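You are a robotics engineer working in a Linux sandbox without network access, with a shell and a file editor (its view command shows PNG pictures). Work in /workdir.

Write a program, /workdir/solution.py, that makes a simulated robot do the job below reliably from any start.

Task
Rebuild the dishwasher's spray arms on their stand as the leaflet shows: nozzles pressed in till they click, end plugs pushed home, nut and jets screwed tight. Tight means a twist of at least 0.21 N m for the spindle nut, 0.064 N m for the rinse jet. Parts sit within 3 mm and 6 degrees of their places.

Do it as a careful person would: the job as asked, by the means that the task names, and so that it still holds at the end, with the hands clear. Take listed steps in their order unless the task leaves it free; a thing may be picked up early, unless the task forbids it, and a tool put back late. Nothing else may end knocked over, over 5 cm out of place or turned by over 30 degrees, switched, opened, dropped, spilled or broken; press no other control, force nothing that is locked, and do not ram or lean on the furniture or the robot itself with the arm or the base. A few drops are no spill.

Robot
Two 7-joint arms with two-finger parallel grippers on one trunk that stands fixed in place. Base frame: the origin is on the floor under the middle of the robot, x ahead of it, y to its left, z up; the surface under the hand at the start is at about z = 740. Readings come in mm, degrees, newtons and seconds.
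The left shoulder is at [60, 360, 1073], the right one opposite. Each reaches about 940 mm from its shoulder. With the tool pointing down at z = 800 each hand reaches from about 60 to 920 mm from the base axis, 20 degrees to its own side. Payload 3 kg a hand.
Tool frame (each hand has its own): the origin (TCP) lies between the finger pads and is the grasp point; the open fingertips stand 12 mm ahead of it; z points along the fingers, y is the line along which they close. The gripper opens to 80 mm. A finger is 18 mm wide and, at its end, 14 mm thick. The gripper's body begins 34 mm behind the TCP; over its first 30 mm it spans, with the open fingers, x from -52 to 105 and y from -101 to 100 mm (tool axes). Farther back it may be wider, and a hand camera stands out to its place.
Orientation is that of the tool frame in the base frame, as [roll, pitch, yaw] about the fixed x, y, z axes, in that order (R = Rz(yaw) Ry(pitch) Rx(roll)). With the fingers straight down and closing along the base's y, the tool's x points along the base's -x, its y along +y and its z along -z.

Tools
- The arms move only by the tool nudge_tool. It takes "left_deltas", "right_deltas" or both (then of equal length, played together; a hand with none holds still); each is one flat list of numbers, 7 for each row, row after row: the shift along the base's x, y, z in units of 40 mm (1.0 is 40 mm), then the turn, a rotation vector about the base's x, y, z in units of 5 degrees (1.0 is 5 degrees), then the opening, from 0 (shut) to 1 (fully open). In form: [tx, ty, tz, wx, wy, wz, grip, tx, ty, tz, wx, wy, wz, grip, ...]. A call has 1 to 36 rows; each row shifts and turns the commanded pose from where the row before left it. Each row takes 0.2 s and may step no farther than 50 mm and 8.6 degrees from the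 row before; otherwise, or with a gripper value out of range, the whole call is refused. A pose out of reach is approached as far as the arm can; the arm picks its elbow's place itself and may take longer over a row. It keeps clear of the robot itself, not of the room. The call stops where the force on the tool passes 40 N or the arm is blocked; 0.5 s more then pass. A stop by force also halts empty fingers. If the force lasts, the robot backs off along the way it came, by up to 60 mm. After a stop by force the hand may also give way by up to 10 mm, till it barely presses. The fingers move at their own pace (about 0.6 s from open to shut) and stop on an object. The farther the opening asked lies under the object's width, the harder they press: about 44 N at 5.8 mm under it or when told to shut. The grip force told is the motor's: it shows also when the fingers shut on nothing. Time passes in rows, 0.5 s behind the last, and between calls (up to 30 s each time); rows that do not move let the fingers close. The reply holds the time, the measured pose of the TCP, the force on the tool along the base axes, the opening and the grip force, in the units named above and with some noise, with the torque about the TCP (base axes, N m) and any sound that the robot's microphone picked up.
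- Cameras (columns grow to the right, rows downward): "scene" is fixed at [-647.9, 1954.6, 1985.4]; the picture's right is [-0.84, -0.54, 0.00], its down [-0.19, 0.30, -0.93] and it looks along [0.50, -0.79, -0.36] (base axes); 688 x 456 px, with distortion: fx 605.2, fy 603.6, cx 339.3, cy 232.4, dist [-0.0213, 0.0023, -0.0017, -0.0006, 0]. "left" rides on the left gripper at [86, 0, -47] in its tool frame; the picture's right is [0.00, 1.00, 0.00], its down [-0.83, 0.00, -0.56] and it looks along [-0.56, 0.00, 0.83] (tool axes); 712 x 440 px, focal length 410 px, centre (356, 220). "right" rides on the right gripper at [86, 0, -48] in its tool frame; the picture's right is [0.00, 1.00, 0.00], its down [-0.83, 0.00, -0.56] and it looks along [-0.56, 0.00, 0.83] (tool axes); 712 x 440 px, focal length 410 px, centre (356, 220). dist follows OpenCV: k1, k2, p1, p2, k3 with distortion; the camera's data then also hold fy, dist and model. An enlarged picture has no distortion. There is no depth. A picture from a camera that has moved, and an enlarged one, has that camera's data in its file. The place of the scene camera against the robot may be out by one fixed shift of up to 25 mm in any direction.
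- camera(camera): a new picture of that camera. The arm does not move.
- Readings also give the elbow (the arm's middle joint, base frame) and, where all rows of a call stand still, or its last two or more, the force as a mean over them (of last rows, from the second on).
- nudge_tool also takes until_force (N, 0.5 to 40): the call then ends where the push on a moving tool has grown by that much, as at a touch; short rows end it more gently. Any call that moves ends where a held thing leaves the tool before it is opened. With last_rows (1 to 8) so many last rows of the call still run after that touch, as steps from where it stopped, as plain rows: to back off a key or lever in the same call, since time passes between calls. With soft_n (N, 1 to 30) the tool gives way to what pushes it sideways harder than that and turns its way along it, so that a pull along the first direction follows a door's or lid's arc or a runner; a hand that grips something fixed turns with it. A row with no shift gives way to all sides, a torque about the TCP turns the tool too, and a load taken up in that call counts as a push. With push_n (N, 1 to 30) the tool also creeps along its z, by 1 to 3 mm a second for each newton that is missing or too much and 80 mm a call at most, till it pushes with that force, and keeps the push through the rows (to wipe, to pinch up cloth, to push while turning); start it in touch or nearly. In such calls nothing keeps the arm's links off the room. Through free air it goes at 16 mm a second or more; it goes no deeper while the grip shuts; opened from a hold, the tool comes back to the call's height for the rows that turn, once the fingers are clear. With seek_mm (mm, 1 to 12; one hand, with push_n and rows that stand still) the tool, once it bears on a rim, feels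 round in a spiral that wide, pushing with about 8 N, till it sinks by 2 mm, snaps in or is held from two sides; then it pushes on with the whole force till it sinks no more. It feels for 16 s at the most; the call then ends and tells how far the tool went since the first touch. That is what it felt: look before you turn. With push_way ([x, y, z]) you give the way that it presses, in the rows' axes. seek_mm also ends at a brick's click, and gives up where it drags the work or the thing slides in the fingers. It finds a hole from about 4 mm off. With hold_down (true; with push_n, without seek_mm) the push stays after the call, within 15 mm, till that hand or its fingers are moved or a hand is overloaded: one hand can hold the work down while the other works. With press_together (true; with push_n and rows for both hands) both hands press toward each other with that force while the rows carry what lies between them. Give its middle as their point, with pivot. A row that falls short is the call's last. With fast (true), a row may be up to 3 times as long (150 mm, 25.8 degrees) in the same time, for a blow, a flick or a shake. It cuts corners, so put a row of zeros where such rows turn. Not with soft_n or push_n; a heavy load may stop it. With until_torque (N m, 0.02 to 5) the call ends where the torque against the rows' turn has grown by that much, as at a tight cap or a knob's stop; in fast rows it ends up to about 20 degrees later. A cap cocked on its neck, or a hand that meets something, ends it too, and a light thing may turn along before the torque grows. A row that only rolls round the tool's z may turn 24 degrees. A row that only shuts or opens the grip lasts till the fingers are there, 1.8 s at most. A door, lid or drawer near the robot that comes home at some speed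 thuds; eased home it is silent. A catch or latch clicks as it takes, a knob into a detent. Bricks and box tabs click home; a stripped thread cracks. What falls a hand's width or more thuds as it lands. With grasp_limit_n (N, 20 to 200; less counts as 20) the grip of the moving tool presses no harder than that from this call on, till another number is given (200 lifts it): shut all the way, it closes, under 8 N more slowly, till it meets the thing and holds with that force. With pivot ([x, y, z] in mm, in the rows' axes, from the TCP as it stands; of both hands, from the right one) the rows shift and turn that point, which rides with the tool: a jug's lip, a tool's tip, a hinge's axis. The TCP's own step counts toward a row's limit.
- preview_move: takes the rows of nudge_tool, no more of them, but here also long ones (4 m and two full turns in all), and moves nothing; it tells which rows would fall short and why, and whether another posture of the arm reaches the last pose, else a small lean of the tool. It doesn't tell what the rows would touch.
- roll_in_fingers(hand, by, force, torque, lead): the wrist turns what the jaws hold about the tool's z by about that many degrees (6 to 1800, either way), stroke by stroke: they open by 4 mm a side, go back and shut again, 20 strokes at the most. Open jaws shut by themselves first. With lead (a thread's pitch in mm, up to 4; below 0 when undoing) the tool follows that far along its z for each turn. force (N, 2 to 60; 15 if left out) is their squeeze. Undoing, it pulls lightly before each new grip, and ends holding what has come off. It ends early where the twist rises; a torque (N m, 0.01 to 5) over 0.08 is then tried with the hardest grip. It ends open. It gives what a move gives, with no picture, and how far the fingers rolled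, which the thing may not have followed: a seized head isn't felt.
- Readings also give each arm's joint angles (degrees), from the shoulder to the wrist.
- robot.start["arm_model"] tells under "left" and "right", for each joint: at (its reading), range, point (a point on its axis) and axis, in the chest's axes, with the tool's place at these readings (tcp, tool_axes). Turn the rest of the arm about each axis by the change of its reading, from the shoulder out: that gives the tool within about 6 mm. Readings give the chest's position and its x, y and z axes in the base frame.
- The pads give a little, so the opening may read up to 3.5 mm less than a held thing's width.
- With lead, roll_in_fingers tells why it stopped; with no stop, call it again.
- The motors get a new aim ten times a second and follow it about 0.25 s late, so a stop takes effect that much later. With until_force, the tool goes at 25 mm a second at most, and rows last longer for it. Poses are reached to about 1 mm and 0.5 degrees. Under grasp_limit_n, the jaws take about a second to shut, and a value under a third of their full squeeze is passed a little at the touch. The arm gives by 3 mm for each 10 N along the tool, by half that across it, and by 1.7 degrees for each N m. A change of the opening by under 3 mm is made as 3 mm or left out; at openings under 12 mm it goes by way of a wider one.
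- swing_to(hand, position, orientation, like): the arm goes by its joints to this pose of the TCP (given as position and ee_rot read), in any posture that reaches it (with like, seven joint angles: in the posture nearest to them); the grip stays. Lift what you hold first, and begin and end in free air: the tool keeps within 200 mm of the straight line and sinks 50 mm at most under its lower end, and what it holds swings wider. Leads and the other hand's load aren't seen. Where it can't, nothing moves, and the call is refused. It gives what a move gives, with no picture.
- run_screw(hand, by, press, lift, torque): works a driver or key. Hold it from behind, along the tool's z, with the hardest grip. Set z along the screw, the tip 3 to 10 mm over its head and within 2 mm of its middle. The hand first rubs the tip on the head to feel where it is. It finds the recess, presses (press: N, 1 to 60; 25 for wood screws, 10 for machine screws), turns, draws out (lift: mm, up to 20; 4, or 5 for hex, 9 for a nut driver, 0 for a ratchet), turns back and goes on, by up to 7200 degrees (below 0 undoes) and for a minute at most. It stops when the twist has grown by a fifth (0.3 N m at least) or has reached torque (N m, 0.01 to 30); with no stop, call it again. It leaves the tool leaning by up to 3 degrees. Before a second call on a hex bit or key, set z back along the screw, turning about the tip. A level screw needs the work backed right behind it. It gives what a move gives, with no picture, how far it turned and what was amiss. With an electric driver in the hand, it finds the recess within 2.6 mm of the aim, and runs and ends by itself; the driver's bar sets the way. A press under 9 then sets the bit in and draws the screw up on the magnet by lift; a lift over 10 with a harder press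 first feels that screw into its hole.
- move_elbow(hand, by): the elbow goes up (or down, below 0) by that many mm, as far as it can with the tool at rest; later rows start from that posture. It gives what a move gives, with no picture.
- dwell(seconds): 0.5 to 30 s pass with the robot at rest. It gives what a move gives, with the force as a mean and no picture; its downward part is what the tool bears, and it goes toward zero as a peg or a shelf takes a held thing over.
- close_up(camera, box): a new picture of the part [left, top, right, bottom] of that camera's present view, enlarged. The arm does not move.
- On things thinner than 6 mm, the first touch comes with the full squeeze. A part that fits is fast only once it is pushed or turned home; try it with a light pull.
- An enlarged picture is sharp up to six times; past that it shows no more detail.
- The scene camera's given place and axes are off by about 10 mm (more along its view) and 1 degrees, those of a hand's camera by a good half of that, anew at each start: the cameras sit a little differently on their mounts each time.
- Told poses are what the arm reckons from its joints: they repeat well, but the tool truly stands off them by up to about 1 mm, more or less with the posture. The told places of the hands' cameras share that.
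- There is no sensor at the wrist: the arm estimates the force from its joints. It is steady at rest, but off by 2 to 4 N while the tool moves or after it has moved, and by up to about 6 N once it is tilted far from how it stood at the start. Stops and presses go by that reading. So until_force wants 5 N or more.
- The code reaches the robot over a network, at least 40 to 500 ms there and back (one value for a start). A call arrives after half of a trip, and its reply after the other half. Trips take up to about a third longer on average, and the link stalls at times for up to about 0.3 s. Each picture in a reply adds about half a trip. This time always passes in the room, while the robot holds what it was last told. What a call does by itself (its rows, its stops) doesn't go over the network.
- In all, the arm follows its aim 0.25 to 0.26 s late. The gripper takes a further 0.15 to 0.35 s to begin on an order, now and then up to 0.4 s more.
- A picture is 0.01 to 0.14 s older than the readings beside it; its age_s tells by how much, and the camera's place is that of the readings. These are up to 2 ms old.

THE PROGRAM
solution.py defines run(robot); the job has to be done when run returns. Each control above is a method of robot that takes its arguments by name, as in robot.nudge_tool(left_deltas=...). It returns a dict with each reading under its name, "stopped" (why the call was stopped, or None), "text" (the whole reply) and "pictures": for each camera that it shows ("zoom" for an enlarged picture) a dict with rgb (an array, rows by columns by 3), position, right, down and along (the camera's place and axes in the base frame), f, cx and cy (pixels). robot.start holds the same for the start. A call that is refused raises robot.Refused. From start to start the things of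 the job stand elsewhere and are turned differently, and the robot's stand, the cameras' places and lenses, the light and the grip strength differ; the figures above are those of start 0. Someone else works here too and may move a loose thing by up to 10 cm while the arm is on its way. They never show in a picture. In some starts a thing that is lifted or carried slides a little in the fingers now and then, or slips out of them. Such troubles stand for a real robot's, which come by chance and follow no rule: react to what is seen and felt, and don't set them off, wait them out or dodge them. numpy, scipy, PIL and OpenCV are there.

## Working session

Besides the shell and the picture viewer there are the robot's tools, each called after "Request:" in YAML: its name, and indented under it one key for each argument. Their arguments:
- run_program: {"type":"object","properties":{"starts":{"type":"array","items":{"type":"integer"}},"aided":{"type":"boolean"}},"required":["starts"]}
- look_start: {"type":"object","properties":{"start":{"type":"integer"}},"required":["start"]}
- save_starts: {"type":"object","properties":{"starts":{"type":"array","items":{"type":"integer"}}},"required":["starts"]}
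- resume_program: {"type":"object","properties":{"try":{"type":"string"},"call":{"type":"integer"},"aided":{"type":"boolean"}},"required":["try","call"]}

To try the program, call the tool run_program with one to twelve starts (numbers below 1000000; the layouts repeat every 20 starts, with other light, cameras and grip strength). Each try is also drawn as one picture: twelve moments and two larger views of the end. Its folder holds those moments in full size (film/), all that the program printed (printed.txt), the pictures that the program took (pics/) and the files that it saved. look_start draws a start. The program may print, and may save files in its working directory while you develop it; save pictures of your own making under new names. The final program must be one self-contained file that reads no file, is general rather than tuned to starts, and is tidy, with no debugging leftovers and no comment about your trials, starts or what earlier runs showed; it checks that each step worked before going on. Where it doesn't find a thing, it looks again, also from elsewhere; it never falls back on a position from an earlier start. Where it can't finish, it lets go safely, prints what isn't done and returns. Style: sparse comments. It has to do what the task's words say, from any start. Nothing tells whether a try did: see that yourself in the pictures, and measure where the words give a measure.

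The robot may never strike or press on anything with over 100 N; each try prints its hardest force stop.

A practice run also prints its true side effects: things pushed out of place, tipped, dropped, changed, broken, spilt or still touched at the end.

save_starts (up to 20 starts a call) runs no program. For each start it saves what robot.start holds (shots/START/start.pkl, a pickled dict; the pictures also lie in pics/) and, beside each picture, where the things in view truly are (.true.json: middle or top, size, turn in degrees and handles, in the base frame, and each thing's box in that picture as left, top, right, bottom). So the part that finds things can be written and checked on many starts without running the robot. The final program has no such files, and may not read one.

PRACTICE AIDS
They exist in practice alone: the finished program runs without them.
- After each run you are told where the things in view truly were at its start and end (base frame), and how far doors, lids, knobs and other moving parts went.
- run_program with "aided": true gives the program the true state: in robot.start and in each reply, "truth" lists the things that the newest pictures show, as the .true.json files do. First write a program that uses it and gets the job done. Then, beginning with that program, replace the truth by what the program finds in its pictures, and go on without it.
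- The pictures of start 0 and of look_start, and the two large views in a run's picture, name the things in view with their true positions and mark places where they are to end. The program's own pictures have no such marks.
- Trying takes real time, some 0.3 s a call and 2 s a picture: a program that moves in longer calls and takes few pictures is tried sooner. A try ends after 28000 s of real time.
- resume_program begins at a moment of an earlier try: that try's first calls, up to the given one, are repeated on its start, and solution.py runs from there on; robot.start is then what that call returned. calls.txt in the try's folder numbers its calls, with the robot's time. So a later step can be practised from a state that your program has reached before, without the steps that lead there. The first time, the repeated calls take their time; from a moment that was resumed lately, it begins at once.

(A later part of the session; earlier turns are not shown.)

Request:
run_program:
  starts: [23,44,34,29,32,33,42,43,45,46,47,50]
  aided: true

```text
start 23: the program ran to its end; ended at 1559 s after 698 calls; force stops 0; side effects: none; picture: runs/038_start23/film.png
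truly, at the start (base frame, mm): spray arm stand middle [484.0, 77.0, 793.0], turned 81.0 degrees; bearing bush middle [418.0, -165.0, 769.0], turned -99.0 degrees; steel wash arm middle [530.0, 418.0, 774.0], turned 1.0 degrees; square coupling middle [412.0, -232.0, 775.0], turned -99.0 degrees; steel rinse arm middle [510.0, -315.0, 768.0], turned -99.0 degrees; thrust ring middle [482.0, -176.0, 764.0], turned -99.0 degrees; arm end plug middle [591.0, 305.0, 775.0], turned -93.0 degrees; arm end plug middle [659.0, 306.0, 775.0], turned -93.0 degrees; spindle nut middle [562.0, -250.0, 768.0], turned -99.0 degrees; blue wash nozzle middle [421.0, 347.0, 763.0], turned -89.0 degrees; blue wash nozzle middle [518.0, 477.0, 748.0], turned -22.0 degrees; blue wash nozzle middle [476.0, 288.0, 763.0], turned -89.0 degrees; blue wash nozzle middle [531.0, 288.0, 763.0], turned -89.0 degrees; red wash nozzle middle [421.0, 287.0, 763.0], turned -89.0 degrees; red wash nozzle middle [362.0, 345.0, 748.0], turned -132.0 degrees; rinse jet middle [650.0, -204.0, 765.0], turned -99.0 degrees
truly, at the end (base frame, mm): spray arm stand middle [483.0, 78.0, 793.0], turned 81.0 degrees; steel wash arm middle [483.0, 78.0, 788.0], turned -100.0 degrees; square coupling middle [484.0, 78.0, 807.0], turned -100.0 degrees; steel rinse arm middle [484.0, 79.0, 820.0], turned -100.0 degrees; thrust ring middle [483.0, 79.0, 832.0], turned -68.0 degrees; arm end plug middle [459.0, -64.0, 782.0], turned -100.0 degrees; arm end plug middle [508.0, 221.0, 782.0], turned 80.0 degrees; spindle nut middle [483.0, 78.0, 844.0], turned -112.0 degrees; blue wash nozzle middle [497.0, 159.0, 795.0], turned -54.0 degrees; blue wash nozzle middle [492.0, 126.0, 796.0], turned 24.0 degrees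; blue wash nozzle middle [470.0, -3.0, 795.0], turned -70.0 degrees; blue wash nozzle middle [475.0, 31.0, 795.0], turned -54.0 degrees; red wash nozzle middle [464.0, -36.0, 795.0], turned -25.0 degrees; red wash nozzle middle [503.0, 193.0, 795.0], turned 20.0 degrees; rinse jet middle [393.0, 95.0, 829.0], turned -70.0 degrees; rinse jet middle [574.0, 62.0, 829.0], turned -70.0 degrees

start 44: the program ran to its end; ended at 1626 s after 717 calls; force stops 0; side effects: none; picture: runs/038_start44/film.png
truly, at the start (base frame, mm): spray arm stand middle [635.0, 44.0, 793.0], turned 10.0 degrees; bearing bush middle [487.0, -214.0, 769.0], turned -99.0 degrees; steel wash arm middle [583.0, 375.0, 774.0], turned 0.0 degrees; square coupling middle [482.0, -281.0, 775.0], turned -99.0 degrees; steel rinse arm middle [581.0, -363.0, 768.0], turned -99.0 degrees; thrust ring middle [552.0, -224.0, 764.0], turned -99.0 degrees; arm end plug middle [643.0, 261.0, 775.0], turned -93.0 degrees; arm end plug middle [711.0, 262.0, 775.0], turned -93.0 degrees; spindle nut middle [631.0, -297.0, 768.0], turned -99.0 degrees; blue wash nozzle middle [473.0, 305.0, 763.0], turned -90.0 degrees; blue wash nozzle middle [499.0, 168.0, 748.0], turned -43.0 degrees; blue wash nozzle middle [528.0, 245.0, 763.0], turned -90.0 degrees; blue wash nozzle middle [543.0, 424.0, 748.0], turned 59.0 degrees; red wash nozzle middle [414.0, 234.0, 748.0], turned -142.0 degrees; red wash nozzle middle [583.0, 305.0, 763.0], turned -90.0 degrees; rinse jet middle [720.0, -250.0, 765.0], turned -99.0 degrees
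truly, at the end (base frame, mm): spray arm stand middle [634.0, 44.0, 793.0], turned 10.0 degrees; steel wash arm middle [634.0, 44.0, 788.0], turned 10.0 degrees; square coupling middle [634.0, 44.0, 807.0], turned -80.0 degrees; steel rinse arm middle [635.0, 44.0, 820.0], turned 10.0 degrees; arm end plug middle [492.0, 19.0, 782.0], turned -170.0 degrees; arm end plug middle [777.0, 70.0, 782.0], turned 10.0 degrees; spindle nut middle [634.0, 44.0, 844.0], turned -124.0 degrees; blue wash nozzle middle [587.0, 36.0, 795.0], turned -80.0 degrees; blue wash nozzle middle [715.0, 59.0, 796.0], turned -109.0 degrees; blue wash nozzle middle [553.0, 30.0, 795.0], turned -80.0 degrees; blue wash nozzle middle [681.0, 53.0, 795.0], turned 70.0 degrees; red wash nozzle middle [520.0, 24.0, 795.0], turned 17.0 degrees; red wash nozzle middle [748.0, 65.0, 795.0], turned -92.0 degrees; rinse jet middle [651.0, -46.0, 829.0], turned -122.0 degrees; rinse jet middle [618.0, 135.0, 829.0], turned -135.0 degrees

start 34: the program ran to its end; ended at 1423 s after 699 calls; force stops 0; side effects: none; picture: runs/038_start34/film.png
truly, at the start (base frame, mm): spray arm stand middle [638.0, 28.0, 793.0], turned -78.0 degrees; bearing bush middle [523.0, -276.0, 769.0], turned -77.0 degrees; steel wash arm middle [650.0, 401.0, 774.0], turned -5.0 degrees; square coupling middle [544.0, -340.0, 775.0], turned -77.0 degrees; steel rinse arm middle [666.0, -378.0, 768.0], turned -77.0 degrees; thrust ring middle [586.0, -260.0, 764.0], turned -77.0 degrees; arm end plug middle [699.0, 283.0, 775.0], turned -98.0 degrees; arm end plug middle [767.0, 277.0, 775.0], turned -98.0 degrees; spindle nut middle [688.0, -298.0, 768.0], turned -77.0 degrees; blue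 wash nozzle middle [534.0, 341.0, 763.0], turned -95.0 degrees; blue wash nozzle middle [589.0, 337.0, 763.0], turned -95.0 degrees; blue wash nozzle middle [583.0, 277.0, 763.0], turned -95.0 degrees; blue wash nozzle middle [638.0, 272.0, 763.0], turned -95.0 degrees; red wash nozzle middle [543.0, 213.0, 748.0], turned -46.0 degrees; red wash nozzle middle [644.0, 332.0, 763.0], turned -95.0 degrees; rinse jet middle [752.0, -221.0, 765.0], turned -77.0 degrees
truly, at the end (base frame, mm): spray arm stand middle [637.0, 28.0, 793.0], turned -78.0 degrees; steel wash arm middle [637.0, 28.0, 788.0], turned -78.0 degrees; square coupling middle [637.0, 28.0, 807.0], turned -78.0 degrees; steel rinse arm middle [638.0, 28.0, 820.0], turned -78.0 degrees; arm end plug middle [606.0, 170.0, 782.0], turned 102.0 degrees; arm end plug middle [668.0, -114.0, 782.0], turned -78.0 degrees; blue wash nozzle middle [619.0, 108.0, 795.0], turned -116.0 degrees; blue wash nozzle middle [655.0, -52.0, 795.0], turned -124.0 degrees; blue wash nozzle middle [627.0, 75.0, 795.0], turned -97.0 degrees; red wash nozzle middle [612.0, 141.0, 795.0], turned 55.0 degrees; red wash nozzle middle [662.0, -85.0, 795.0], turned -83.0 degrees; rinse jet middle [728.0, 48.0, 829.0], turned -105.0 degrees; rinse jet middle [548.0, 9.0, 829.0], turned -45.0 degrees

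start 29: the program ran to its end; ended at 1819 s after 784 calls; force stops 0; side effects: none; picture: runs/038_start29/film.png
truly, at the start (base frame, mm): spray arm stand middle [603.0, -69.0, 793.0], turned -118.0 degrees; bearing bush middle [477.0, -357.0, 769.0], turned -93.0 degrees; steel wash arm middle [595.0, 325.0, 774.0], turned 0.0 degrees; square coupling middle [479.0, -425.0, 775.0], turned -93.0 degrees; steel rinse arm middle [586.0, -496.0, 768.0], turned -93.0 degrees; thrust ring middle [542.0, -361.0, 764.0], turned -93.0 degrees; arm end plug middle [655.0, 211.0, 775.0], turned -94.0 degrees; arm end plug middle [723.0, 211.0, 775.0], turned -94.0 degrees; spindle nut middle [629.0, -425.0, 768.0], turned -93.0 degrees; blue wash nozzle middle [449.0, 126.0, 748.0], turned -9.0 degrees; blue wash nozzle middle [533.0, 127.0, 748.0], turned -165.0 degrees; blue wash nozzle middle [582.0, 126.0, 748.0], turned -76.0 degrees; blue wash nozzle middle [425.0, 279.0, 748.0], turned 4.0 degrees; red wash nozzle middle [485.0, 195.0, 763.0], turned -90.0 degrees; red wash nozzle middle [595.0, 255.0, 763.0], turned -90.0 degrees; rinse jet middle [712.0, -369.0, 765.0], turned -93.0 degrees
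truly, at the end (base frame, mm): spray arm stand middle [603.0, -69.0, 793.0], turned -118.0 degrees; steel wash arm middle [604.0, -70.0, 788.0], turned 62.0 degrees; square coupling middle [604.0, -69.0, 807.0], turned -28.0 degrees; steel rinse arm middle [604.0, -69.0, 820.0], turned -118.0 degrees; thrust ring middle [604.0, -69.0, 832.0], turned -94.0 degrees; arm end plug middle [671.0, 59.0, 782.0], turned 62.0 degrees; spindle nut middle [603.0, -69.0, 844.0], turned -117.0 degrees; blue wash nozzle middle [642.0, 3.0, 796.0], turned 77.0 degrees; blue wash nozzle middle [626.0, -27.0, 795.0], turned 36.0 degrees; blue wash nozzle middle [581.0, -112.0, 795.0], turned -102.0 degrees; blue wash nozzle middle [565.0, -142.0, 795.0], turned -42.0 degrees; red wash nozzle middle [658.0, 33.0, 795.0], turned -87.0 degrees; rinse jet middle [685.0, -113.0, 829.0], turned -88.0 degrees; rinse jet middle [523.0, -26.0, 829.0], turned -87.0 degrees

start 32: the program ran to its end; ended at 1970 s after 780 calls; force stops 0; side effects: none; picture: runs/038_start32/film.png
truly, at the start (base frame, mm): spray arm stand middle [515.0, -7.0, 793.0], turned -38.0 degrees; bearing bush middle [404.0, -323.0, 769.0], turned -73.0 degrees; steel wash arm middle [545.0, 375.0, 774.0], turned 0.0 degrees; square coupling middle [428.0, -386.0, 775.0], turned -73.0 degrees; steel rinse arm middle [553.0, -417.0, 768.0], turned -73.0 degrees; thrust ring middle [467.0, -304.0, 764.0], turned -73.0 degrees; arm end plug middle [605.0, 261.0, 775.0], turned -94.0 degrees; arm end plug middle [673.0, 261.0, 775.0], turned -94.0 degrees; spindle nut middle [570.0, -336.0, 768.0], turned -73.0 degrees; blue wash nozzle middle [483.0, 425.0, 748.0], turned 176.0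 degrees; red wash nozzle middle [372.0, 294.0, 748.0], turned 23.0 degrees; rinse jet middle [629.0, -255.0, 765.0], turned -73.0 degrees; rinse jet middle [647.0, -313.0, 765.0], turned -73.0 degrees; grey draining board middle [530.0, -342.0, 750.0], turned -73.0 degrees; grey nozzle board middle [545.0, 300.0, 750.0], turned -90.0 degrees; spray arm leaflet middle [836.0, -110.0, 873.0], turned -92.0 degrees
truly, at the end (base frame, mm): spray arm stand middle [514.0, -7.0, 793.0], turned -38.0 degrees; steel wash arm middle [514.0, -6.0, 788.0], turned -38.0 degrees; square coupling middle [514.0, -7.0, 807.0], turned -129.0 degrees; steel rinse arm middle [514.0, -7.0, 820.0], turned -39.0 degrees; arm end plug middle [400.0, 84.0, 782.0], turned 142.0 degrees; arm end plug middle [627.0, -96.0, 782.0], turned -38.0 degrees; spindle nut middle [514.0, -7.0, 844.0], turned -80.0 degrees; blue wash nozzle middle [578.0, -57.0, 796.0], turned -160.0 degrees; blue wash nozzle middle [450.0, 45.0, 795.0], turned 65.0 degrees; blue wash nozzle middle [552.0, -36.0, 796.0], turned -12.0 degrees; blue wash nozzle middle [477.0, 24.0, 796.0], turned 18.0 degrees; red wash nozzle middle [605.0, -78.0, 795.0], turned -83.0 degrees; red wash nozzle middle [423.0, 66.0, 795.0], turned -22.0 degrees; rinse jet middle [457.0, -79.0, 829.0], turned -8.0 degrees

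start 33: the program ran to its end; ended at 1602 s after 843 calls; force stops 0; side effects: none; picture: runs/038_start33/film.png
truly, at the start (base frame, mm): spray arm stand middle [605.0, 5.0, 793.0], turned 175.0 degrees; bearing bush middle [530.0, -231.0, 769.0], turned -100.0 degrees; steel wash arm middle [632.0, 319.0, 774.0], turned -4.0 degrees; square coupling middle [523.0, -298.0, 775.0], turned -100.0 degrees; steel rinse arm middle [620.0, -382.0, 768.0], turned -100.0 degrees; thrust ring middle [594.0, -243.0, 764.0], turned -100.0 degrees; arm end plug middle [685.0, 202.0, 775.0], turned -97.0 degrees; arm end plug middle [752.0, 198.0, 775.0], turned -97.0 degrees; spindle nut middle [672.0, -317.0, 768.0], turned -100.0 degrees; blue wash nozzle middle [502.0, 129.0, 748.0], turned -17.0 degrees; blue wash nozzle middle [667.0, 120.0, 748.0], turned -73.0 degrees; blue wash nozzle middle [569.0, 193.0, 763.0], turned -94.0 degrees; blue wash nozzle middle [596.0, 123.0, 748.0], turned -104.0 degrees; red wash nozzle middle [514.0, 196.0, 763.0], turned -94.0 degrees; red wash nozzle middle [462.0, 234.0, 748.0], turned -175.0 degrees; rinse jet middle [761.0, -272.0, 765.0], turned -100.0 degrees
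truly, at the end (base frame, mm): spray arm stand middle [605.0, 5.0, 793.0], turned 175.0 degrees; bearing bush middle [604.0, 5.0, 779.0], turned -117.0 degrees; steel wash arm middle [605.0, 5.0, 788.0], turned -5.0 degrees; square coupling middle [605.0, 5.0, 807.0], turned -94.0 degrees; steel rinse arm middle [604.0, 4.0, 820.0], turned -5.0 degrees; thrust ring middle [594.0, -243.0, 764.0], turned -100.0 degrees; arm end plug middle [750.0, -7.0, 783.0], turned -3.0 degrees; arm end plug middle [461.0, 16.0, 783.0], turned 176.0 degrees; spindle nut middle [672.0, -317.0, 768.0], turned -100.0 degrees; blue wash nozzle middle [557.0, 9.0, 795.0], turned -169.0 degrees; blue wash nozzle middle [653.0, 1.0, 797.0], turned 45.0 degrees; blue wash nozzle middle [524.0, 12.0, 796.0], turned -97.0 degrees; blue wash nozzle middle [687.0, -2.0, 795.0], turned 40.0 degrees; red wash nozzle middle [489.0, 14.0, 795.0], turned -97.0 degrees; red wash nozzle middle [721.0, -5.0, 795.0], turned 72.0 degrees

start 42: the program ran to its end; ended at 1547 s after 765 calls; force stops 0; side effects: none; picture: runs/038_start42/film.png
truly, at the start (base frame, mm): spray arm stand middle [674.0, -88.0, 793.0], turned 174.0 degrees; bearing bush middle [506.0, -348.0, 769.0], turned -73.0 degrees; steel wash arm middle [682.0, 374.0, 774.0], turned -5.0 degrees; square coupling middle [530.0, -411.0, 775.0], turned -73.0 degrees; steel rinse arm middle [655.0, -442.0, 768.0], turned -73.0 degrees; thrust ring middle [568.0, -329.0, 764.0], turned -73.0 degrees; arm end plug middle [731.0, 255.0, 775.0], turned -99.0 degrees; arm end plug middle [799.0, 249.0, 775.0], turned -99.0 degrees; spindle nut middle [671.0, -360.0, 768.0], turned -73.0 degrees; blue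 wash nozzle middle [473.0, 195.0, 748.0], turned -34.0 degrees; blue wash nozzle middle [500.0, 165.0, 748.0], turned 176.0 degrees; blue wash nozzle middle [561.0, 255.0, 763.0], turned 164.0 degrees; blue wash nozzle middle [670.0, 245.0, 763.0], turned -95.0 degrees; red wash nozzle middle [547.0, 122.0, 748.0], turned -167.0 degrees; red wash nozzle middle [676.0, 304.0, 763.0], turned -95.0 degrees; rinse jet middle [730.0, -279.0, 765.0], turned -73.0 degrees
truly, at the end (base frame, mm): spray arm stand middle [672.0, -88.0, 793.0], turned 174.0 degrees; steel wash arm middle [672.0, -87.0, 788.0], turned -6.0 degrees; steel rinse arm middle [672.0, -87.0, 820.0], turned -6.0 degrees; thrust ring middle [673.0, -88.0, 832.0], turned -73.0 degrees; arm end plug middle [528.0, -72.0, 782.0], turned 173.0 degrees; arm end plug middle [816.0, -103.0, 782.0], turned -7.0 degrees; spindle nut middle [672.0, -88.0, 844.0], turned -97.0 degrees; blue wash nozzle middle [753.0, -96.0, 795.0], turned 69.0 degrees; blue wash nozzle middle [590.0, -78.0, 796.0], turned 70.0 degrees; blue wash nozzle middle [720.0, -93.0, 795.0], turned -82.0 degrees; blue wash nozzle middle [624.0, -82.0, 795.0], turned -134.0 degrees; red wash nozzle middle [557.0, -75.0, 795.0], turned 38.0 degrees; red wash nozzle middle [787.0, -100.0, 795.0], turned -6.0 degrees; rinse jet middle [682.0, 4.0, 829.0], turned -92.0 degrees; rinse jet middle [662.0, -179.0, 829.0], turned -94.0 degrees

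start 43: the program ran to its end; ended at 1780 s after 761 calls; force stops 0; side effects: none; picture: runs/038_start43/film.png
truly, at the start (base frame, mm): spray arm stand middle [484.0, 77.0, 793.0], turned 81.0 degrees; bearing bush middle [418.0, -165.0, 769.0], turned -99.0 degrees; steel wash arm middle [530.0, 418.0, 774.0], turned 1.0 degrees; square coupling middle [412.0, -232.0, 775.0], turned -99.0 degrees; steel rinse arm middle [510.0, -315.0, 768.0], turned -99.0 degrees; thrust ring middle [482.0, -176.0, 764.0], turned -99.0 degrees; arm end plug middle [591.0, 305.0, 775.0], turned -93.0 degrees; arm end plug middle [659.0, 306.0, 775.0], turned -93.0 degrees; spindle nut middle [562.0, -250.0, 768.0], turned -99.0 degrees; blue wash nozzle middle [421.0, 347.0, 763.0], turned -89.0 degrees; blue wash nozzle middle [518.0, 477.0, 748.0], turned -22.0 degrees; blue wash nozzle middle [476.0, 288.0, 763.0], turned -89.0 degrees; blue wash nozzle middle [531.0, 288.0, 763.0], turned -89.0 degrees; red wash nozzle middle [421.0, 287.0, 763.0], turned -89.0 degrees; red wash nozzle middle [362.0, 345.0, 748.0], turned -132.0 degrees; rinse jet middle [650.0, -204.0, 765.0], turned -99.0 degrees
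truly, at the end (base frame, mm): spray arm stand middle [484.0, 77.0, 793.0], turned 82.0 degrees; steel wash arm middle [484.0, 77.0, 788.0], turned -98.0 degrees; square coupling middle [484.0, 77.0, 807.0], turned -98.0 degrees; steel rinse arm middle [484.0, 76.0, 820.0], turned -99.0 degrees; thrust ring middle [483.0, 77.0, 832.0], turned -94.0 degrees; arm end plug middle [463.0, -67.0, 782.0], turned -99.0 degrees; arm end plug middle [505.0, 220.0, 782.0], turned 82.0 degrees; spindle nut middle [484.0, 77.0, 844.0], turned -108.0 degrees; blue wash nozzle middle [472.0, -4.0, 795.0], turned -68.0 degrees; blue wash nozzle middle [491.0, 125.0, 796.0], turned -16.0 degrees; blue wash nozzle middle [477.0, 30.0, 795.0], turned -68.0 degrees; blue wash nozzle middle [496.0, 158.0, 795.0], turned -69.0 degrees; red wash nozzle middle [467.0, -38.0, 795.0], turned -23.0 degrees; red wash nozzle middle [500.0, 192.0, 795.0], turned 44.0 degrees; rinse jet middle [393.0, 90.0, 829.0], turned -126.0 degrees; rinse jet middle [575.0, 62.0, 829.0], turned -129.0 degrees

start 45: the program ran to its end; ended at 1545 s after 723 calls; force stops 0; side effects: none; picture: runs/038_start45/film.png
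truly, at the start (base frame, mm): spray arm stand middle [685.0, -92.0, 793.0], turned -111.0 degrees; bearing bush middle [541.0, -321.0, 769.0], turned -99.0 degrees; steel wash arm middle [656.0, 303.0, 774.0], turned -3.0 degrees; square coupling middle [535.0, -388.0, 775.0], turned -99.0 degrees; steel rinse arm middle [634.0, -470.0, 768.0], turned -99.0 degrees; thrust ring middle [605.0, -331.0, 764.0], turned -99.0 degrees; arm end plug middle [711.0, 186.0, 775.0], turned -96.0 degrees; arm end plug middle [779.0, 183.0, 775.0], turned -96.0 degrees; spindle nut middle [685.0, -404.0, 768.0], turned -99.0 degrees; blue wash nozzle middle [543.0, 238.0, 763.0], turned -93.0 degrees; blue wash nozzle middle [598.0, 235.0, 763.0], turned -93.0 degrees; blue wash nozzle middle [505.0, 110.0, 748.0], turned 146.0 degrees; blue wash nozzle middle [650.0, 173.0, 763.0], turned -93.0 degrees; red wash nozzle middle [474.0, 227.0, 748.0], turned 75.0 degrees; red wash nozzle middle [619.0, 376.0, 748.0], turned 27.0 degrees; rinse jet middle [773.0, -358.0, 765.0], turned -99.0 degrees
truly, at the end (base frame, mm): spray arm stand middle [685.0, -92.0, 793.0], turned -111.0 degrees; steel wash arm middle [685.0, -92.0, 788.0], turned -111.0 degrees; square coupling middle [685.0, -92.0, 807.0], turned -111.0 degrees; steel rinse arm middle [686.0, -92.0, 820.0], turned -112.0 degrees; arm end plug middle [632.0, -228.0, 782.0], turned -112.0 degrees; arm end plug middle [738.0, 43.0, 782.0], turned 67.0 degrees; spindle nut middle [685.0, -92.0, 844.0], turned -108.0 degrees; blue wash nozzle middle [703.0, -48.0, 795.0], turned -69.0 degrees; blue wash nozzle middle [668.0, -137.0, 795.0], turned -99.0 degrees; blue wash nozzle middle [715.0, -16.0, 795.0],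 turned 104.0 degrees; blue wash nozzle middle [656.0, -169.0, 795.0], turned -84.0 degrees; red wash nozzle middle [728.0, 16.0, 795.0], turned 84.0 degrees; red wash nozzle middle [643.0, -200.0, 795.0], turned 133.0 degrees; rinse jet middle [600.0, -58.0, 829.0], turned -81.0 degrees; rinse jet middle [771.0, -125.0, 829.0], turned -81.0 degrees

start 46: the program ran to its end; ended at 1602 s after 626 calls; force stops 0; side effects: none; picture: runs/038_start46/film.png
truly, at the start (base frame, mm): spray arm stand middle [595.0, -25.0, 793.0], turned 9.0 degrees; bearing bush middle [460.0, -265.0, 769.0], turned -84.0 degrees; steel wash arm middle [577.0, 450.0, 774.0], turned -3.0 degrees; square coupling middle [472.0, -331.0, 775.0], turned -84.0 degrees; steel rinse arm middle [588.0, -386.0, 768.0], turned -84.0 degrees; thrust ring middle [525.0, -259.0, 764.0], turned -84.0 degrees; arm end plug middle [631.0, 333.0, 775.0], turned -96.0 degrees; arm end plug middle [699.0, 330.0, 775.0], turned -96.0 degrees; spindle nut middle [621.0, -309.0, 768.0], turned -84.0 degrees; blue wash nozzle middle [464.0, 386.0, 763.0], turned -93.0 degrees; blue wash nozzle middle [519.0, 383.0, 763.0], turned -93.0 degrees; blue wash nozzle middle [516.0, 323.0, 763.0], turned -93.0 degrees; blue wash nozzle middle [571.0, 320.0, 763.0], turned -93.0 degrees; red wash nozzle middle [461.0, 326.0, 763.0], turned -93.0 degrees; red wash nozzle middle [402.0, 362.0, 748.0], turned 37.0 degrees; rinse jet middle [694.0, -241.0, 765.0], turned -84.0 degrees
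truly, at the end (base frame, mm): spray arm stand middle [595.0, -26.0, 793.0], turned 9.0 degrees; bearing bush middle [595.0, -25.0, 779.0], turned -103.0 degrees; steel wash arm middle [595.0, -26.0, 788.0], turned 8.0 degrees; square coupling middle [595.0, -25.0, 807.0], turned -82.0 degrees; steel rinse arm middle [596.0, -25.0, 820.0], turned 8.0 degrees; thrust ring middle [595.0, -26.0, 832.0], turned -60.0 degrees; arm end plug middle [739.0, -5.0, 782.0], turned 9.0 degrees; arm end plug middle [451.0, -46.0, 782.0], turned -172.0 degrees; spindle nut middle [595.0, -26.0, 844.0], turned -113.0 degrees; blue wash nozzle middle [642.0, -19.0, 795.0], turned -84.0 degrees; blue wash nozzle middle [514.0, -37.0, 795.0], turned -99.0 degrees; blue wash nozzle middle [547.0, -32.0, 795.0], turned 126.0 degrees; blue wash nozzle middle [676.0, -14.0, 795.0], turned -99.0 degrees; red wash nozzle middle [710.0, -9.0, 795.0], turned -53.0 degrees; red wash nozzle middle [480.0, -42.0, 795.0], turned -97.0 degrees; rinse jet middle [609.0, -116.0, 829.0], turned -82.0 degrees

start 47: the program ran to its end; ended at 1696 s after 753 calls; force stops 0; side effects: none; picture: runs/038_start47/film.png
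truly, at the start (base frame, mm): spray arm stand middle [582.0, -94.0, 793.0], turned -13.0 degrees; bearing bush middle [498.0, -260.0, 769.0], turned -88.0 degrees; steel wash arm middle [595.0, 375.0, 774.0], turned 0.0 degrees; square coupling middle [506.0, -327.0, 775.0], turned -88.0 degrees; steel rinse arm middle [618.0, -389.0, 768.0], turned -88.0 degrees; thrust ring middle [563.0, -258.0, 764.0], turned -88.0 degrees; arm end plug middle [655.0, 261.0, 775.0], turned -94.0 degrees; arm end plug middle [723.0, 261.0, 775.0], turned -94.0 degrees; spindle nut middle [655.0, -315.0, 768.0], turned -88.0 degrees; blue wash nozzle middle [425.0, 312.0, 748.0], turned -60.0 degrees; blue wash nozzle middle [600.0, 172.0, 748.0], turned 50.0 degrees; blue wash nozzle middle [540.0, 245.0, 763.0], turned -90.0 degrees; blue wash nozzle middle [595.0, 245.0, 763.0], turned -90.0 degrees; red wash nozzle middle [500.0, 176.0, 748.0], turned -70.0 degrees; red wash nozzle middle [595.0, 305.0, 763.0], turned -90.0 degrees; rinse jet middle [733.0, -252.0, 765.0], turned -88.0 degrees
truly, at the end (base frame, mm): spray arm stand middle [581.0, -95.0, 793.0], turned -13.0 degrees; steel wash arm middle [581.0, -94.0, 788.0], turned -13.0 degrees; square coupling middle [581.0, -95.0, 807.0], turned -104.0 degrees; steel rinse arm middle [582.0, -95.0, 820.0], turned -14.0 degrees; thrust ring middle [582.0, -94.0, 832.0], turned -28.0 degrees; arm end plug middle [722.0, -127.0, 782.0], turned -14.0 degrees; arm end plug middle [440.0, -61.0, 782.0], turned 167.0 degrees; spindle nut middle [581.0, -95.0, 844.0], turned -100.0 degrees; blue wash nozzle middle [501.0, -75.0, 795.0], turned -58.0 degrees; blue wash nozzle middle [661.0, -113.0, 795.0], turned -103.0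 degrees; blue wash nozzle middle [534.0, -83.0, 795.0], turned -133.0 degrees; red wash nozzle middle [468.0, -67.0, 795.0], turned 3.0 degrees; red wash nozzle middle [694.0, -121.0, 795.0], turned 17.0 degrees; rinse jet middle [603.0, -6.0, 829.0], turned -99.0 degrees

start 50: the program ran to its end; ended at 1563 s after 740 calls; force stops 0; side effects: none; picture: runs/038_start50/film.png
truly, at the start (base frame, mm): spray arm stand middle [550.0, 97.0, 793.0], turned 52.0 degrees; bearing bush middle [469.0, -130.0, 769.0], turned -100.0 degrees; steel wash arm middle [592.0, 517.0, 774.0], turned -6.0 degrees; square coupling middle [462.0, -197.0, 775.0], turned -100.0 degrees; steel rinse arm middle [560.0, -280.0, 768.0], turned -100.0 degrees; thrust ring middle [533.0, -141.0, 764.0], turned -100.0 degrees; arm end plug middle [641.0, 398.0, 775.0], turned -100.0 degrees; arm end plug middle [708.0, 391.0, 775.0], turned -100.0 degrees; spindle nut middle [611.0, -215.0, 768.0], turned -100.0 degrees; blue wash nozzle middle [460.0, 317.0, 748.0], turned 128.0 degrees; blue wash nozzle middle [442.0, 273.0, 748.0], turned -167.0 degrees; blue wash nozzle middle [525.0, 394.0, 763.0], turned -96.0 degrees; blue wash nozzle middle [600.0, 319.0, 750.0], turned -177.0 degrees; red wash nozzle middle [499.0, 578.0, 748.0], turned 30.0 degrees; red wash nozzle middle [585.0, 448.0, 763.0], turned -96.0 degrees; rinse jet middle [700.0, -169.0, 765.0], turned -100.0 degrees
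truly, at the end (base frame, mm): spray arm stand middle [550.0, 97.0, 793.0], turned 52.0 degrees; steel wash arm middle [550.0, 97.0, 788.0], turned 52.0 degrees; square coupling middle [550.0, 97.0, 807.0], turned -129.0 degrees; steel rinse arm middle [550.0, 97.0, 820.0], turned -129.0 degrees; arm end plug middle [460.0, -17.0, 782.0], turned -128.0 degrees; arm end plug middle [640.0, 210.0, 782.0], turned 51.0 degrees; spindle nut middle [550.0, 97.0, 844.0], turned -113.0 degrees; blue wash nozzle middle [580.0, 135.0, 795.0], turned -114.0 degrees; blue wash nozzle middle [499.0, 33.0, 795.0], turned -37.0 degrees; blue wash nozzle middle [601.0, 161.0, 795.0], turned -93.0 degrees; blue wash nozzle middle [520.0, 59.0, 795.0], turned -67.0 degrees; red wash nozzle middle [622.0, 188.0, 796.0], turned 51.0 degrees; red wash nozzle middle [478.0, 6.0, 795.0], turned -92.0 degrees; rinse jet middle [622.0, 39.0, 829.0], turned -98.0 degrees; rinse jet middle [479.0, 154.0, 829.0], turned -95.0 degrees
```

```bash
cd /workdir; grep -a "TROUBLE\|UNDONE\|CONTORTED\|REFUSED\|Traceback" runs/038_start*/log.txt | cut -c1-260
```

```text
runs/038_start23/log.txt:[698 1559s] UNDONE []
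runs/038_start29/log.txt:[784 1819s] UNDONE []
runs/038_start32/log.txt:[780 1969s] UNDONE []
runs/038_start33/log.txt:[210 454s] TROUBLE found no way to take the blue nozzle
runs/038_start33/log.txt:[392 788s] TROUBLE found no way to take the blue nozzle
runs/038_start33/log.txt:[474 949s] TROUBLE the fingers did not close on the red nozzle
runs/038_start33/log.txt:[794 1503s] TROUBLE found no way to take the thrust ring
runs/038_start33/log.txt:[796 1510s] TROUBLE found no way to take the thrust ring
runs/038_start33/log.txt:[801 1518s] TROUBLE found no way to take the thrust ring
runs/038_start33/log.txt:[806 1528s] TROUBLE found no way to take the thrust ring
runs/038_start33/log.txt:[811 1537s] TROUBLE found no way to take the thrust ring
runs/038_start33/log.txt:[816 1546s] TROUBLE found no way to take the thrust ring
runs/038_start33/log.txt:[821 1556s] TROUBLE found no way to take the thrust ring
runs/038_start33/log.txt:[826 1565s] TROUBLE found no way to take the thrust ring
runs/038_start33/log.txt:[831 1575s] TROUBLE found no way to take the thrust ring
runs/038_start33/log.txt:[836 1585s] TROUBLE found no way to take the thrust ring
runs/038_start33/log.txt:[841 1594s] TROUBLE found no way to take the thrust ring
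runs/038_start33/log.txt:[841 1594s] Traceback (most recent call last):
runs/038_start33/log.txt:[843 1602s] UNDONE ['thrust ring', 'spindle nut', 'rinse jet', 'rinse jet']
runs/038_start34/log.txt:[269 452s] TROUBLE the left arm did not get through (stopped in row 20 (left hand): the held thing left the tool; the commanded pose is now the measured one)
runs/038_start34/log.txt:[699 1423s] UNDONE []
runs/038_start42/log.txt:[765 1547s] UNDONE []
runs/038_start43/log.txt:[606 1194s] TROUBLE the right arm did not get through (stopped in row 9 (right hand): the held thing left the tool; the commanded pose is now the measured one)
runs/038_start43/log.txt:[761 1780s] UNDONE []
runs/038_start44/log.txt:[717 1626s] UNDONE []
runs/038_start45/log.txt:[723 1545s] UNDONE []
runs/038_start46/log.txt:[626 1602s] UNDONE []
runs/038_start47/log.txt:[90 198s] TROUBLE the left arm did not get through (stopped in row 15 (left hand): the held thing left the tool; the commanded pose is now the measured one)
runs/038_start47/log.txt:[753 1695s] UNDONE []
runs/038_start50/log.txt:[275 513s] CONTORTED [ 59.8  32.2 -45.3 141.4 -44.8  41.  -33.1]
runs/038_start50/log.txt:[740 1563s] UNDONE []
```

```bash
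cd /workdir; dev/ev 038_start33 | cut -c1-240 | tail -70
```

```text
== 038_start33
  [66 126s] found board [ 634.7 -305.2  740.1] z[0. 0. 1.] yaw 170.0 0.69
  [66 126s] found board [628.8 245.  740. ] z[0. 0. 1.] yaw 176.2 0.49
  [66 126s] found blue nozzle [499.7 131.  748.5] z[ 0.95 -0.3   0.  ] yaw -17.5 0.51
  [66 126s] found blue nozzle [670.  118.4 748.5] z[-0.98  0.19  0.  ] yaw 169.3 0.49
  [66 126s] found blue nozzle [569.6 194.2 760. ] z[0. 0. 1.] yaw 0.0 0.48
  [66 126s] found red nozzle [459.6 230.3 748.5] z[0.08 1.   0.  ] yaw 85.4 0.52
  [66 126s] found red nozzle [514.9 198.6 760. ] z[0. 0. 1.] yaw 0.0 0.51
  [66 126s] found end plug [753.3 199.1 760. ] z[0. 0. 1.] yaw 88.0 0.62
  [66 126s] found end plug [684.8 201.5 760. ] z[0. 0. 1.] yaw 85.7 0.55
  [66 126s] found thrust ring [ 594.3 -242.4  759.8] z[0. 0. 1.] yaw 0.0 0.83
  [66 126s] found rinse jet [ 762.1 -272.2  760. ] z[0. 0. 1.] yaw 20.1 0.62
  [66 126s] found rinse jet [ 751.7 -331.5  760. ] z[0. 0. 1.] yaw 66.7 0.57
  [66 126s] found wash arm [633.3 316.6 760.1] z[0. 0. 1.] yaw 178.3 0.46
  [66 126s] found rinse arm [ 621.1 -382.   760. ] z[0. 0. 1.] yaw 169.9 0.69
  [66 126s] found square coupling [ 523.7 -297.8  760. ] z[0. 0. 1.] yaw 80.2 0.77
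  [66 126s] found bearing bush [ 530.6 -230.9  760. ] z[0. 0. 1.] yaw 0.0 0.7
  [66 126s] found spindle nut [ 673.1 -317.7  760. ] z[0. 0. 1.] yaw 7.5 0.73
  [157 292s] found blue nozzle [595.1 119.9 746.8] z[0.32 0.73 0.6 ] yaw 66.3 0.54
  [181 359s] found leaflet [986.7 -17.6 740. ] z[0. 0. 1.] yaw -1.4 0.64
  [205 419s] found blue nozzle [508.6 129.1 748.5] z[-0.97 -0.26  0.  ] yaw -165.0 0.45
  [398 802s] found blue nozzle [498.6 130.6 748.5] z[ 0.97 -0.25  0.  ] yaw -14.5 0.75
  [650 1261s] found end plug [733.3 171.4 759.8] z[0. 0. 1.] yaw 90.9 0.79
  [712 1380s] found stand [604.    4.  740.1] z[0. 0. 1.] yaw 176.7 0.68
  [801 1518s] found thrust ring [ 594.2 -242.6  759.8] z[0. 0. 1.] yaw 0.0 0.85
  [806 1528s] found thrust ring [ 594.  -242.4  759.8] z[0. 0. 1.] yaw 0.0 0.84
  [811 1537s] found thrust ring [ 594.2 -242.3  759.8] z[0. 0. 1.] yaw 0.0 0.84
  [816 1546s] found thrust ring [ 593.9 -242.6  759.8] z[0. 0. 1.] yaw 0.0 0.84
  [821 1556s] found thrust ring [ 594.  -242.6  759.8] z[0. 0. 1.] yaw 0.0 0.84
  [826 1565s] found thrust ring [ 594.1 -242.7  759.8] z[0. 0. 1.] yaw 0.0 0.84
  [831 1575s] found thrust ring [ 594.1 -242.5  759.8] z[0. 0. 1.] yaw 0.0 0.84
  [836 1585s] found thrust ring [ 594.1 -242.4  759.8] z[0. 0. 1.] yaw 0.0 0.85
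  [841 1594s] found thrust ring [ 593.9 -242.7  759.8] z[0. 0. 1.] yaw 0.0 0.84
```

```bash
cd /workdir; W=260 dev/lg 038_start33 785 | head -70; grep -a -A14 "Traceback" runs/038_start33/log.txt | cut -c1-200
```

```text
[785 1488s] mouth 785 stand [-0.3  -0.54  0.36] 0.74
[787 1492s] over [ 0.01 -0.   -0.05 -0.08  0.01  0.12] [-2.5  2.   0.1]
[788 1494s]   . nudge_tool {'right_deltas': 8, 'until_force': 7} [604.9, 5.0, 857.0] [-180.0, 0.0, -94.3] F[-1.2, 1.9, -1.8] T[-0.16, -0.21, 0.29] w31.8 g41.7 q[13, 37, 23, 102, -19, 45, -40]
[788 1494s] advance 29 7 False 29.5 [-1.2  1.9 -1.8] False
[789 1496s]   . nudge_tool {'right_deltas': 6, 'until_force': 7} [604.9, 4.6, 841.4] [-180.0, 0.0, -94.3] F[-1.7, 0.6, 0.7] T[0.16, -0.22, 0.33] w31.8 g41.5 q[13, 38, 22, 102, -20, 44, -40]
[789 1496s] advance 14 7 False 13.9 [-1.7  0.6  0.7] False
[790 1500s]   . nudge_tool {'right_deltas': 13, 'until_force': 7} [605.0, 5.4, 826.9] [-180.0, 0.0, -94.3] F[-0.4, 2.2, -1.0] T[-0.14, 0.04, 0.29] w31.8 g41.9 q[13, 40, 23, 102, -22, 43, -38] stopped in row 13 (right hand): the force on the tool changed by as 
[790 1500s] advance -5 7 True -0.6 [-0.4  2.2 -1. ] False
[794 1503s] sight 794 wash arm [ 0.4   0.58 -0.2   0.    0.   -0.06] 0.61
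[794 1503s]    hyp [ 0.05 -0.41 -0.39 -0.5   0.05 -0.12] 0.74
[794 1503s]    hyp [ 0.06 -0.64  0.62  0.39 -0.01 -0.15] 0.6
[794 1503s] inspect 794 rinse arm [ 0.05 -0.41 -0.39 -0.5   0.05 -0.12] -0.4 0.74
[794 1503s] TRUTH [('spray arm stand', [605.0, 5.0, 793.0], 175.0, 0), ('steel wash arm', [605.0, 5.0, 788.0], -5.0, 0), ('steel rinse arm', [604.0, 4.0, 820.0], -5.0, 0), ('arm end plug', [750.0, -7.0, 783.0], -3.0, 177), ('arm end plug', [461.0, 16.0, 783.0]
[794 1503s] TROUBLE found no way to take the thrust ring
[796 1510s] TROUBLE found no way to take the thrust ring
[801 1518s] sight 799 board [ 2.83  0.72  0.1   0.    0.   -0.04] 0.88
[801 1518s] sight 799 rinse jet [-0.2   0.42 -0.    0.    0.    0.26] 0.59
[801 1518s] sight 799 rinse jet [-0.14  0.76 -0.    0.    0.   -0.08] 0.64
[801 1518s] sight 799 spindle nut [-0.53  0.34  0.01  0.    0.    0.  ] 0.69
[801 1518s] found thrust ring [ 594.2 -242.6  759.8] z[0. 0. 1.] yaw 0.0 0.85
[801 1518s] TROUBLE found no way to take the thrust ring
[806 1528s] sight 804 board [-0.18 -0.04  0.1   0.    0.   -0.02] 0.88
[806 1528s] sight 804 rinse jet [ 0.01  0.03 -0.    0.    0.    0.18] 0.6
[806 1528s] sight 804 rinse jet [-0.28  0.08 -0.    0.    0.    0.42] 0.64
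[806 1528s] sight 804 spindle nut [-0.2  -0.17  0.    0.    0.    0.  ] 0.67
[806 1528s] found thrust ring [ 594.  -242.4  759.8] z[0. 0. 1.] yaw 0.0 0.84
[806 1528s] TROUBLE found no way to take the thrust ring
[811 1537s] sight 809 board [0.1  0.14 0.06 0.   0.   0.03] 0.89
[811 1537s] sight 809 rinse jet [-0.27  0.2  -0.    0.    0.    0.29] 0.59
[811 1537s] sight 809 rinse jet [ 0.08  0.15  0.    0.    0.   -0.01] 0.62
[811 1537s] sight 809 spindle nut [0.02 0.13 0.01 0.   0.   0.  ] 0.66
[811 1537s] found thrust ring [ 594.2 -242.3  759.8] z[0. 0. 1.] yaw 0.0 0.84
[811 1537s] TROUBLE found no way to take the thrust ring
[816 1546s] sight 814 board [-0.25 -0.1   0.08  0.    0.    0.01] 0.88
[816 1546s] sight 814 rinse jet [-0.09 -0.1   0.01  0.    0.   -3.03] 0.61
[816 1546s] sight 814 rinse jet [ 0.01  0.22 -0.    0.    0.    3.5 ] 0.64
[816 1546s] sight 814 spindle nut [-0.1  -0.05  0.01  0.    0.    0.  ] 0.66
[816 1546s] found thrust ring [ 593.9 -242.6  759.8] z[0. 0. 1.] yaw 0.0 0.84
[816 1546s] TROUBLE found no way to take the thrust ring
[821 1556s] sight 819 board [ 0.13 -0.08  0.    0.    0.   -0.02] 0.89
[821 1556s] sight 819 rinse jet [-0.23  0.02  0.01  0.    0.    0.23] 0.58
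[821 1556s] sight 819 rinse jet [-0.02 -0.2  -0.    0.    0.    0.24] 0.63
[821 1556s] sight 819 spindle nut [ 0.12 -0.04  0.    0.    0.    0.  ] 0.68
[821 1556s] found thrust ring [ 594.  -242.6  759.8] z[0. 0. 1.] yaw 0.0 0.84
[821 1556s] TROUBLE found no way to take the thrust ring
[826 1565s] sight 824 board [ 0.09 -0.03 -0.    0.    0.   -0.01] 0.88
[826 1565s] sight 824 rinse jet [ 0.22 -0.17  0.    0.    0.    0.34] 0.58
[826 1565s] sight 824 rinse jet [ 0.06 -0.09  0.    0.    0.    0.01] 0.64
[826 1565s] sight 824 spindle nut [-0.06 -0.04  0.    0.    0.    0.  ] 0.66
[826 1565s] found thrust ring [ 594.1 -242.7  759.8] z[0. 0. 1.] yaw 0.0 0.84
[826 1565s] TROUBLE found no way to take the thrust ring
[831 1575s] sight 829 board [0.11 0.2  0.03 0.   0.   0.01] 0.88
[831 1575s] sight 829 rinse jet [0.33 0.3  0.   0.   0.   0.39] 0.63
[831 1575s] sight 829 rinse jet [0.13 0.23 0.   0.   0.   0.06] 0.64
[831 1575s] sight 829 spindle nut [0.13 0.1  0.01 0.   0.   0.  ] 0.68
[831 1575s] found thrust ring [ 594.1 -242.5  759.8] z[0. 0. 1.] yaw 0.0 0.84
[831 1575s] TROUBLE found no way to take the thrust ring
[836 1585s] sight 834 board [-0.08  0.09  0.03  0.    0.   -0.  ] 0.88
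[836 1585s] sight 834 rinse jet [ 0.2  -0.07 -0.    0.    0.    0.31] 0.6
[836 1585s] sight 834 rinse jet [-0.02 -0.08 -0.    0.    0.   -6.41] 0.65
[836 1585s] sight 834 spindle nut [0.04 0.11 0.01 0.   0.   0.  ] 0.67
[836 1585s] found thrust ring [ 594.1 -242.4  759.8] z[0. 0. 1.] yaw 0.0 0.85
[836 1585s] TROUBLE found no way to take the thrust ring
[841 1594s] sight 839 board [-0.12 -0.15 -0.01  0.    0.   -0.  ] 0.87
[841 1594s] sight 839 rinse jet [-0.09 -0.1  -0.    0.    0.    0.2 ] 0.59
[841 1594s] sight 839 rinse jet [-0.05 -0.11  0.    0.    0.    3.51] 0.68
[841 1594s] sight 839 spindle nut [-0.37 -0.05  0.01  0.    0.    0.  ] 0.66
[841 1594s] found thrust ring [ 593.9 -242.7  759.8] z[0. 0. 1.] yaw 0.0 0.84
[841 1594s] TROUBLE found no way to take the thrust ring
[841 1594s] Traceback (most recent call last):
[841 1594s] Traceback (most recent call last):
  File "solution.py", line 2297, in run
    for seats in job.steps: job.do_step(seats)
                            ~~~~~~~~~~~^^^^^^^
  File "solution.py", line 2193, in do_step
    self.fit_one([seat for seat in seats if not seat.part])
    ~~~~~~~~~~~~^^^^^^^^^^^^^^^^^^^^^^^^^^^^^^^^^^^^^^^^^^^
  File "solution.py", line 2172, in fit_one
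    plan = self.approach(thing, seats)
  File "solution.py", line 1662, in approach
    plan = self.plan(thing, seats)
  File "solution.py", line 1630, in plan
    plan = self.planner.plan(thing, seats)
  File "solution.py", line 1319, in plan
    raise Trouble(f'found no way to take the {thing.name}')
```

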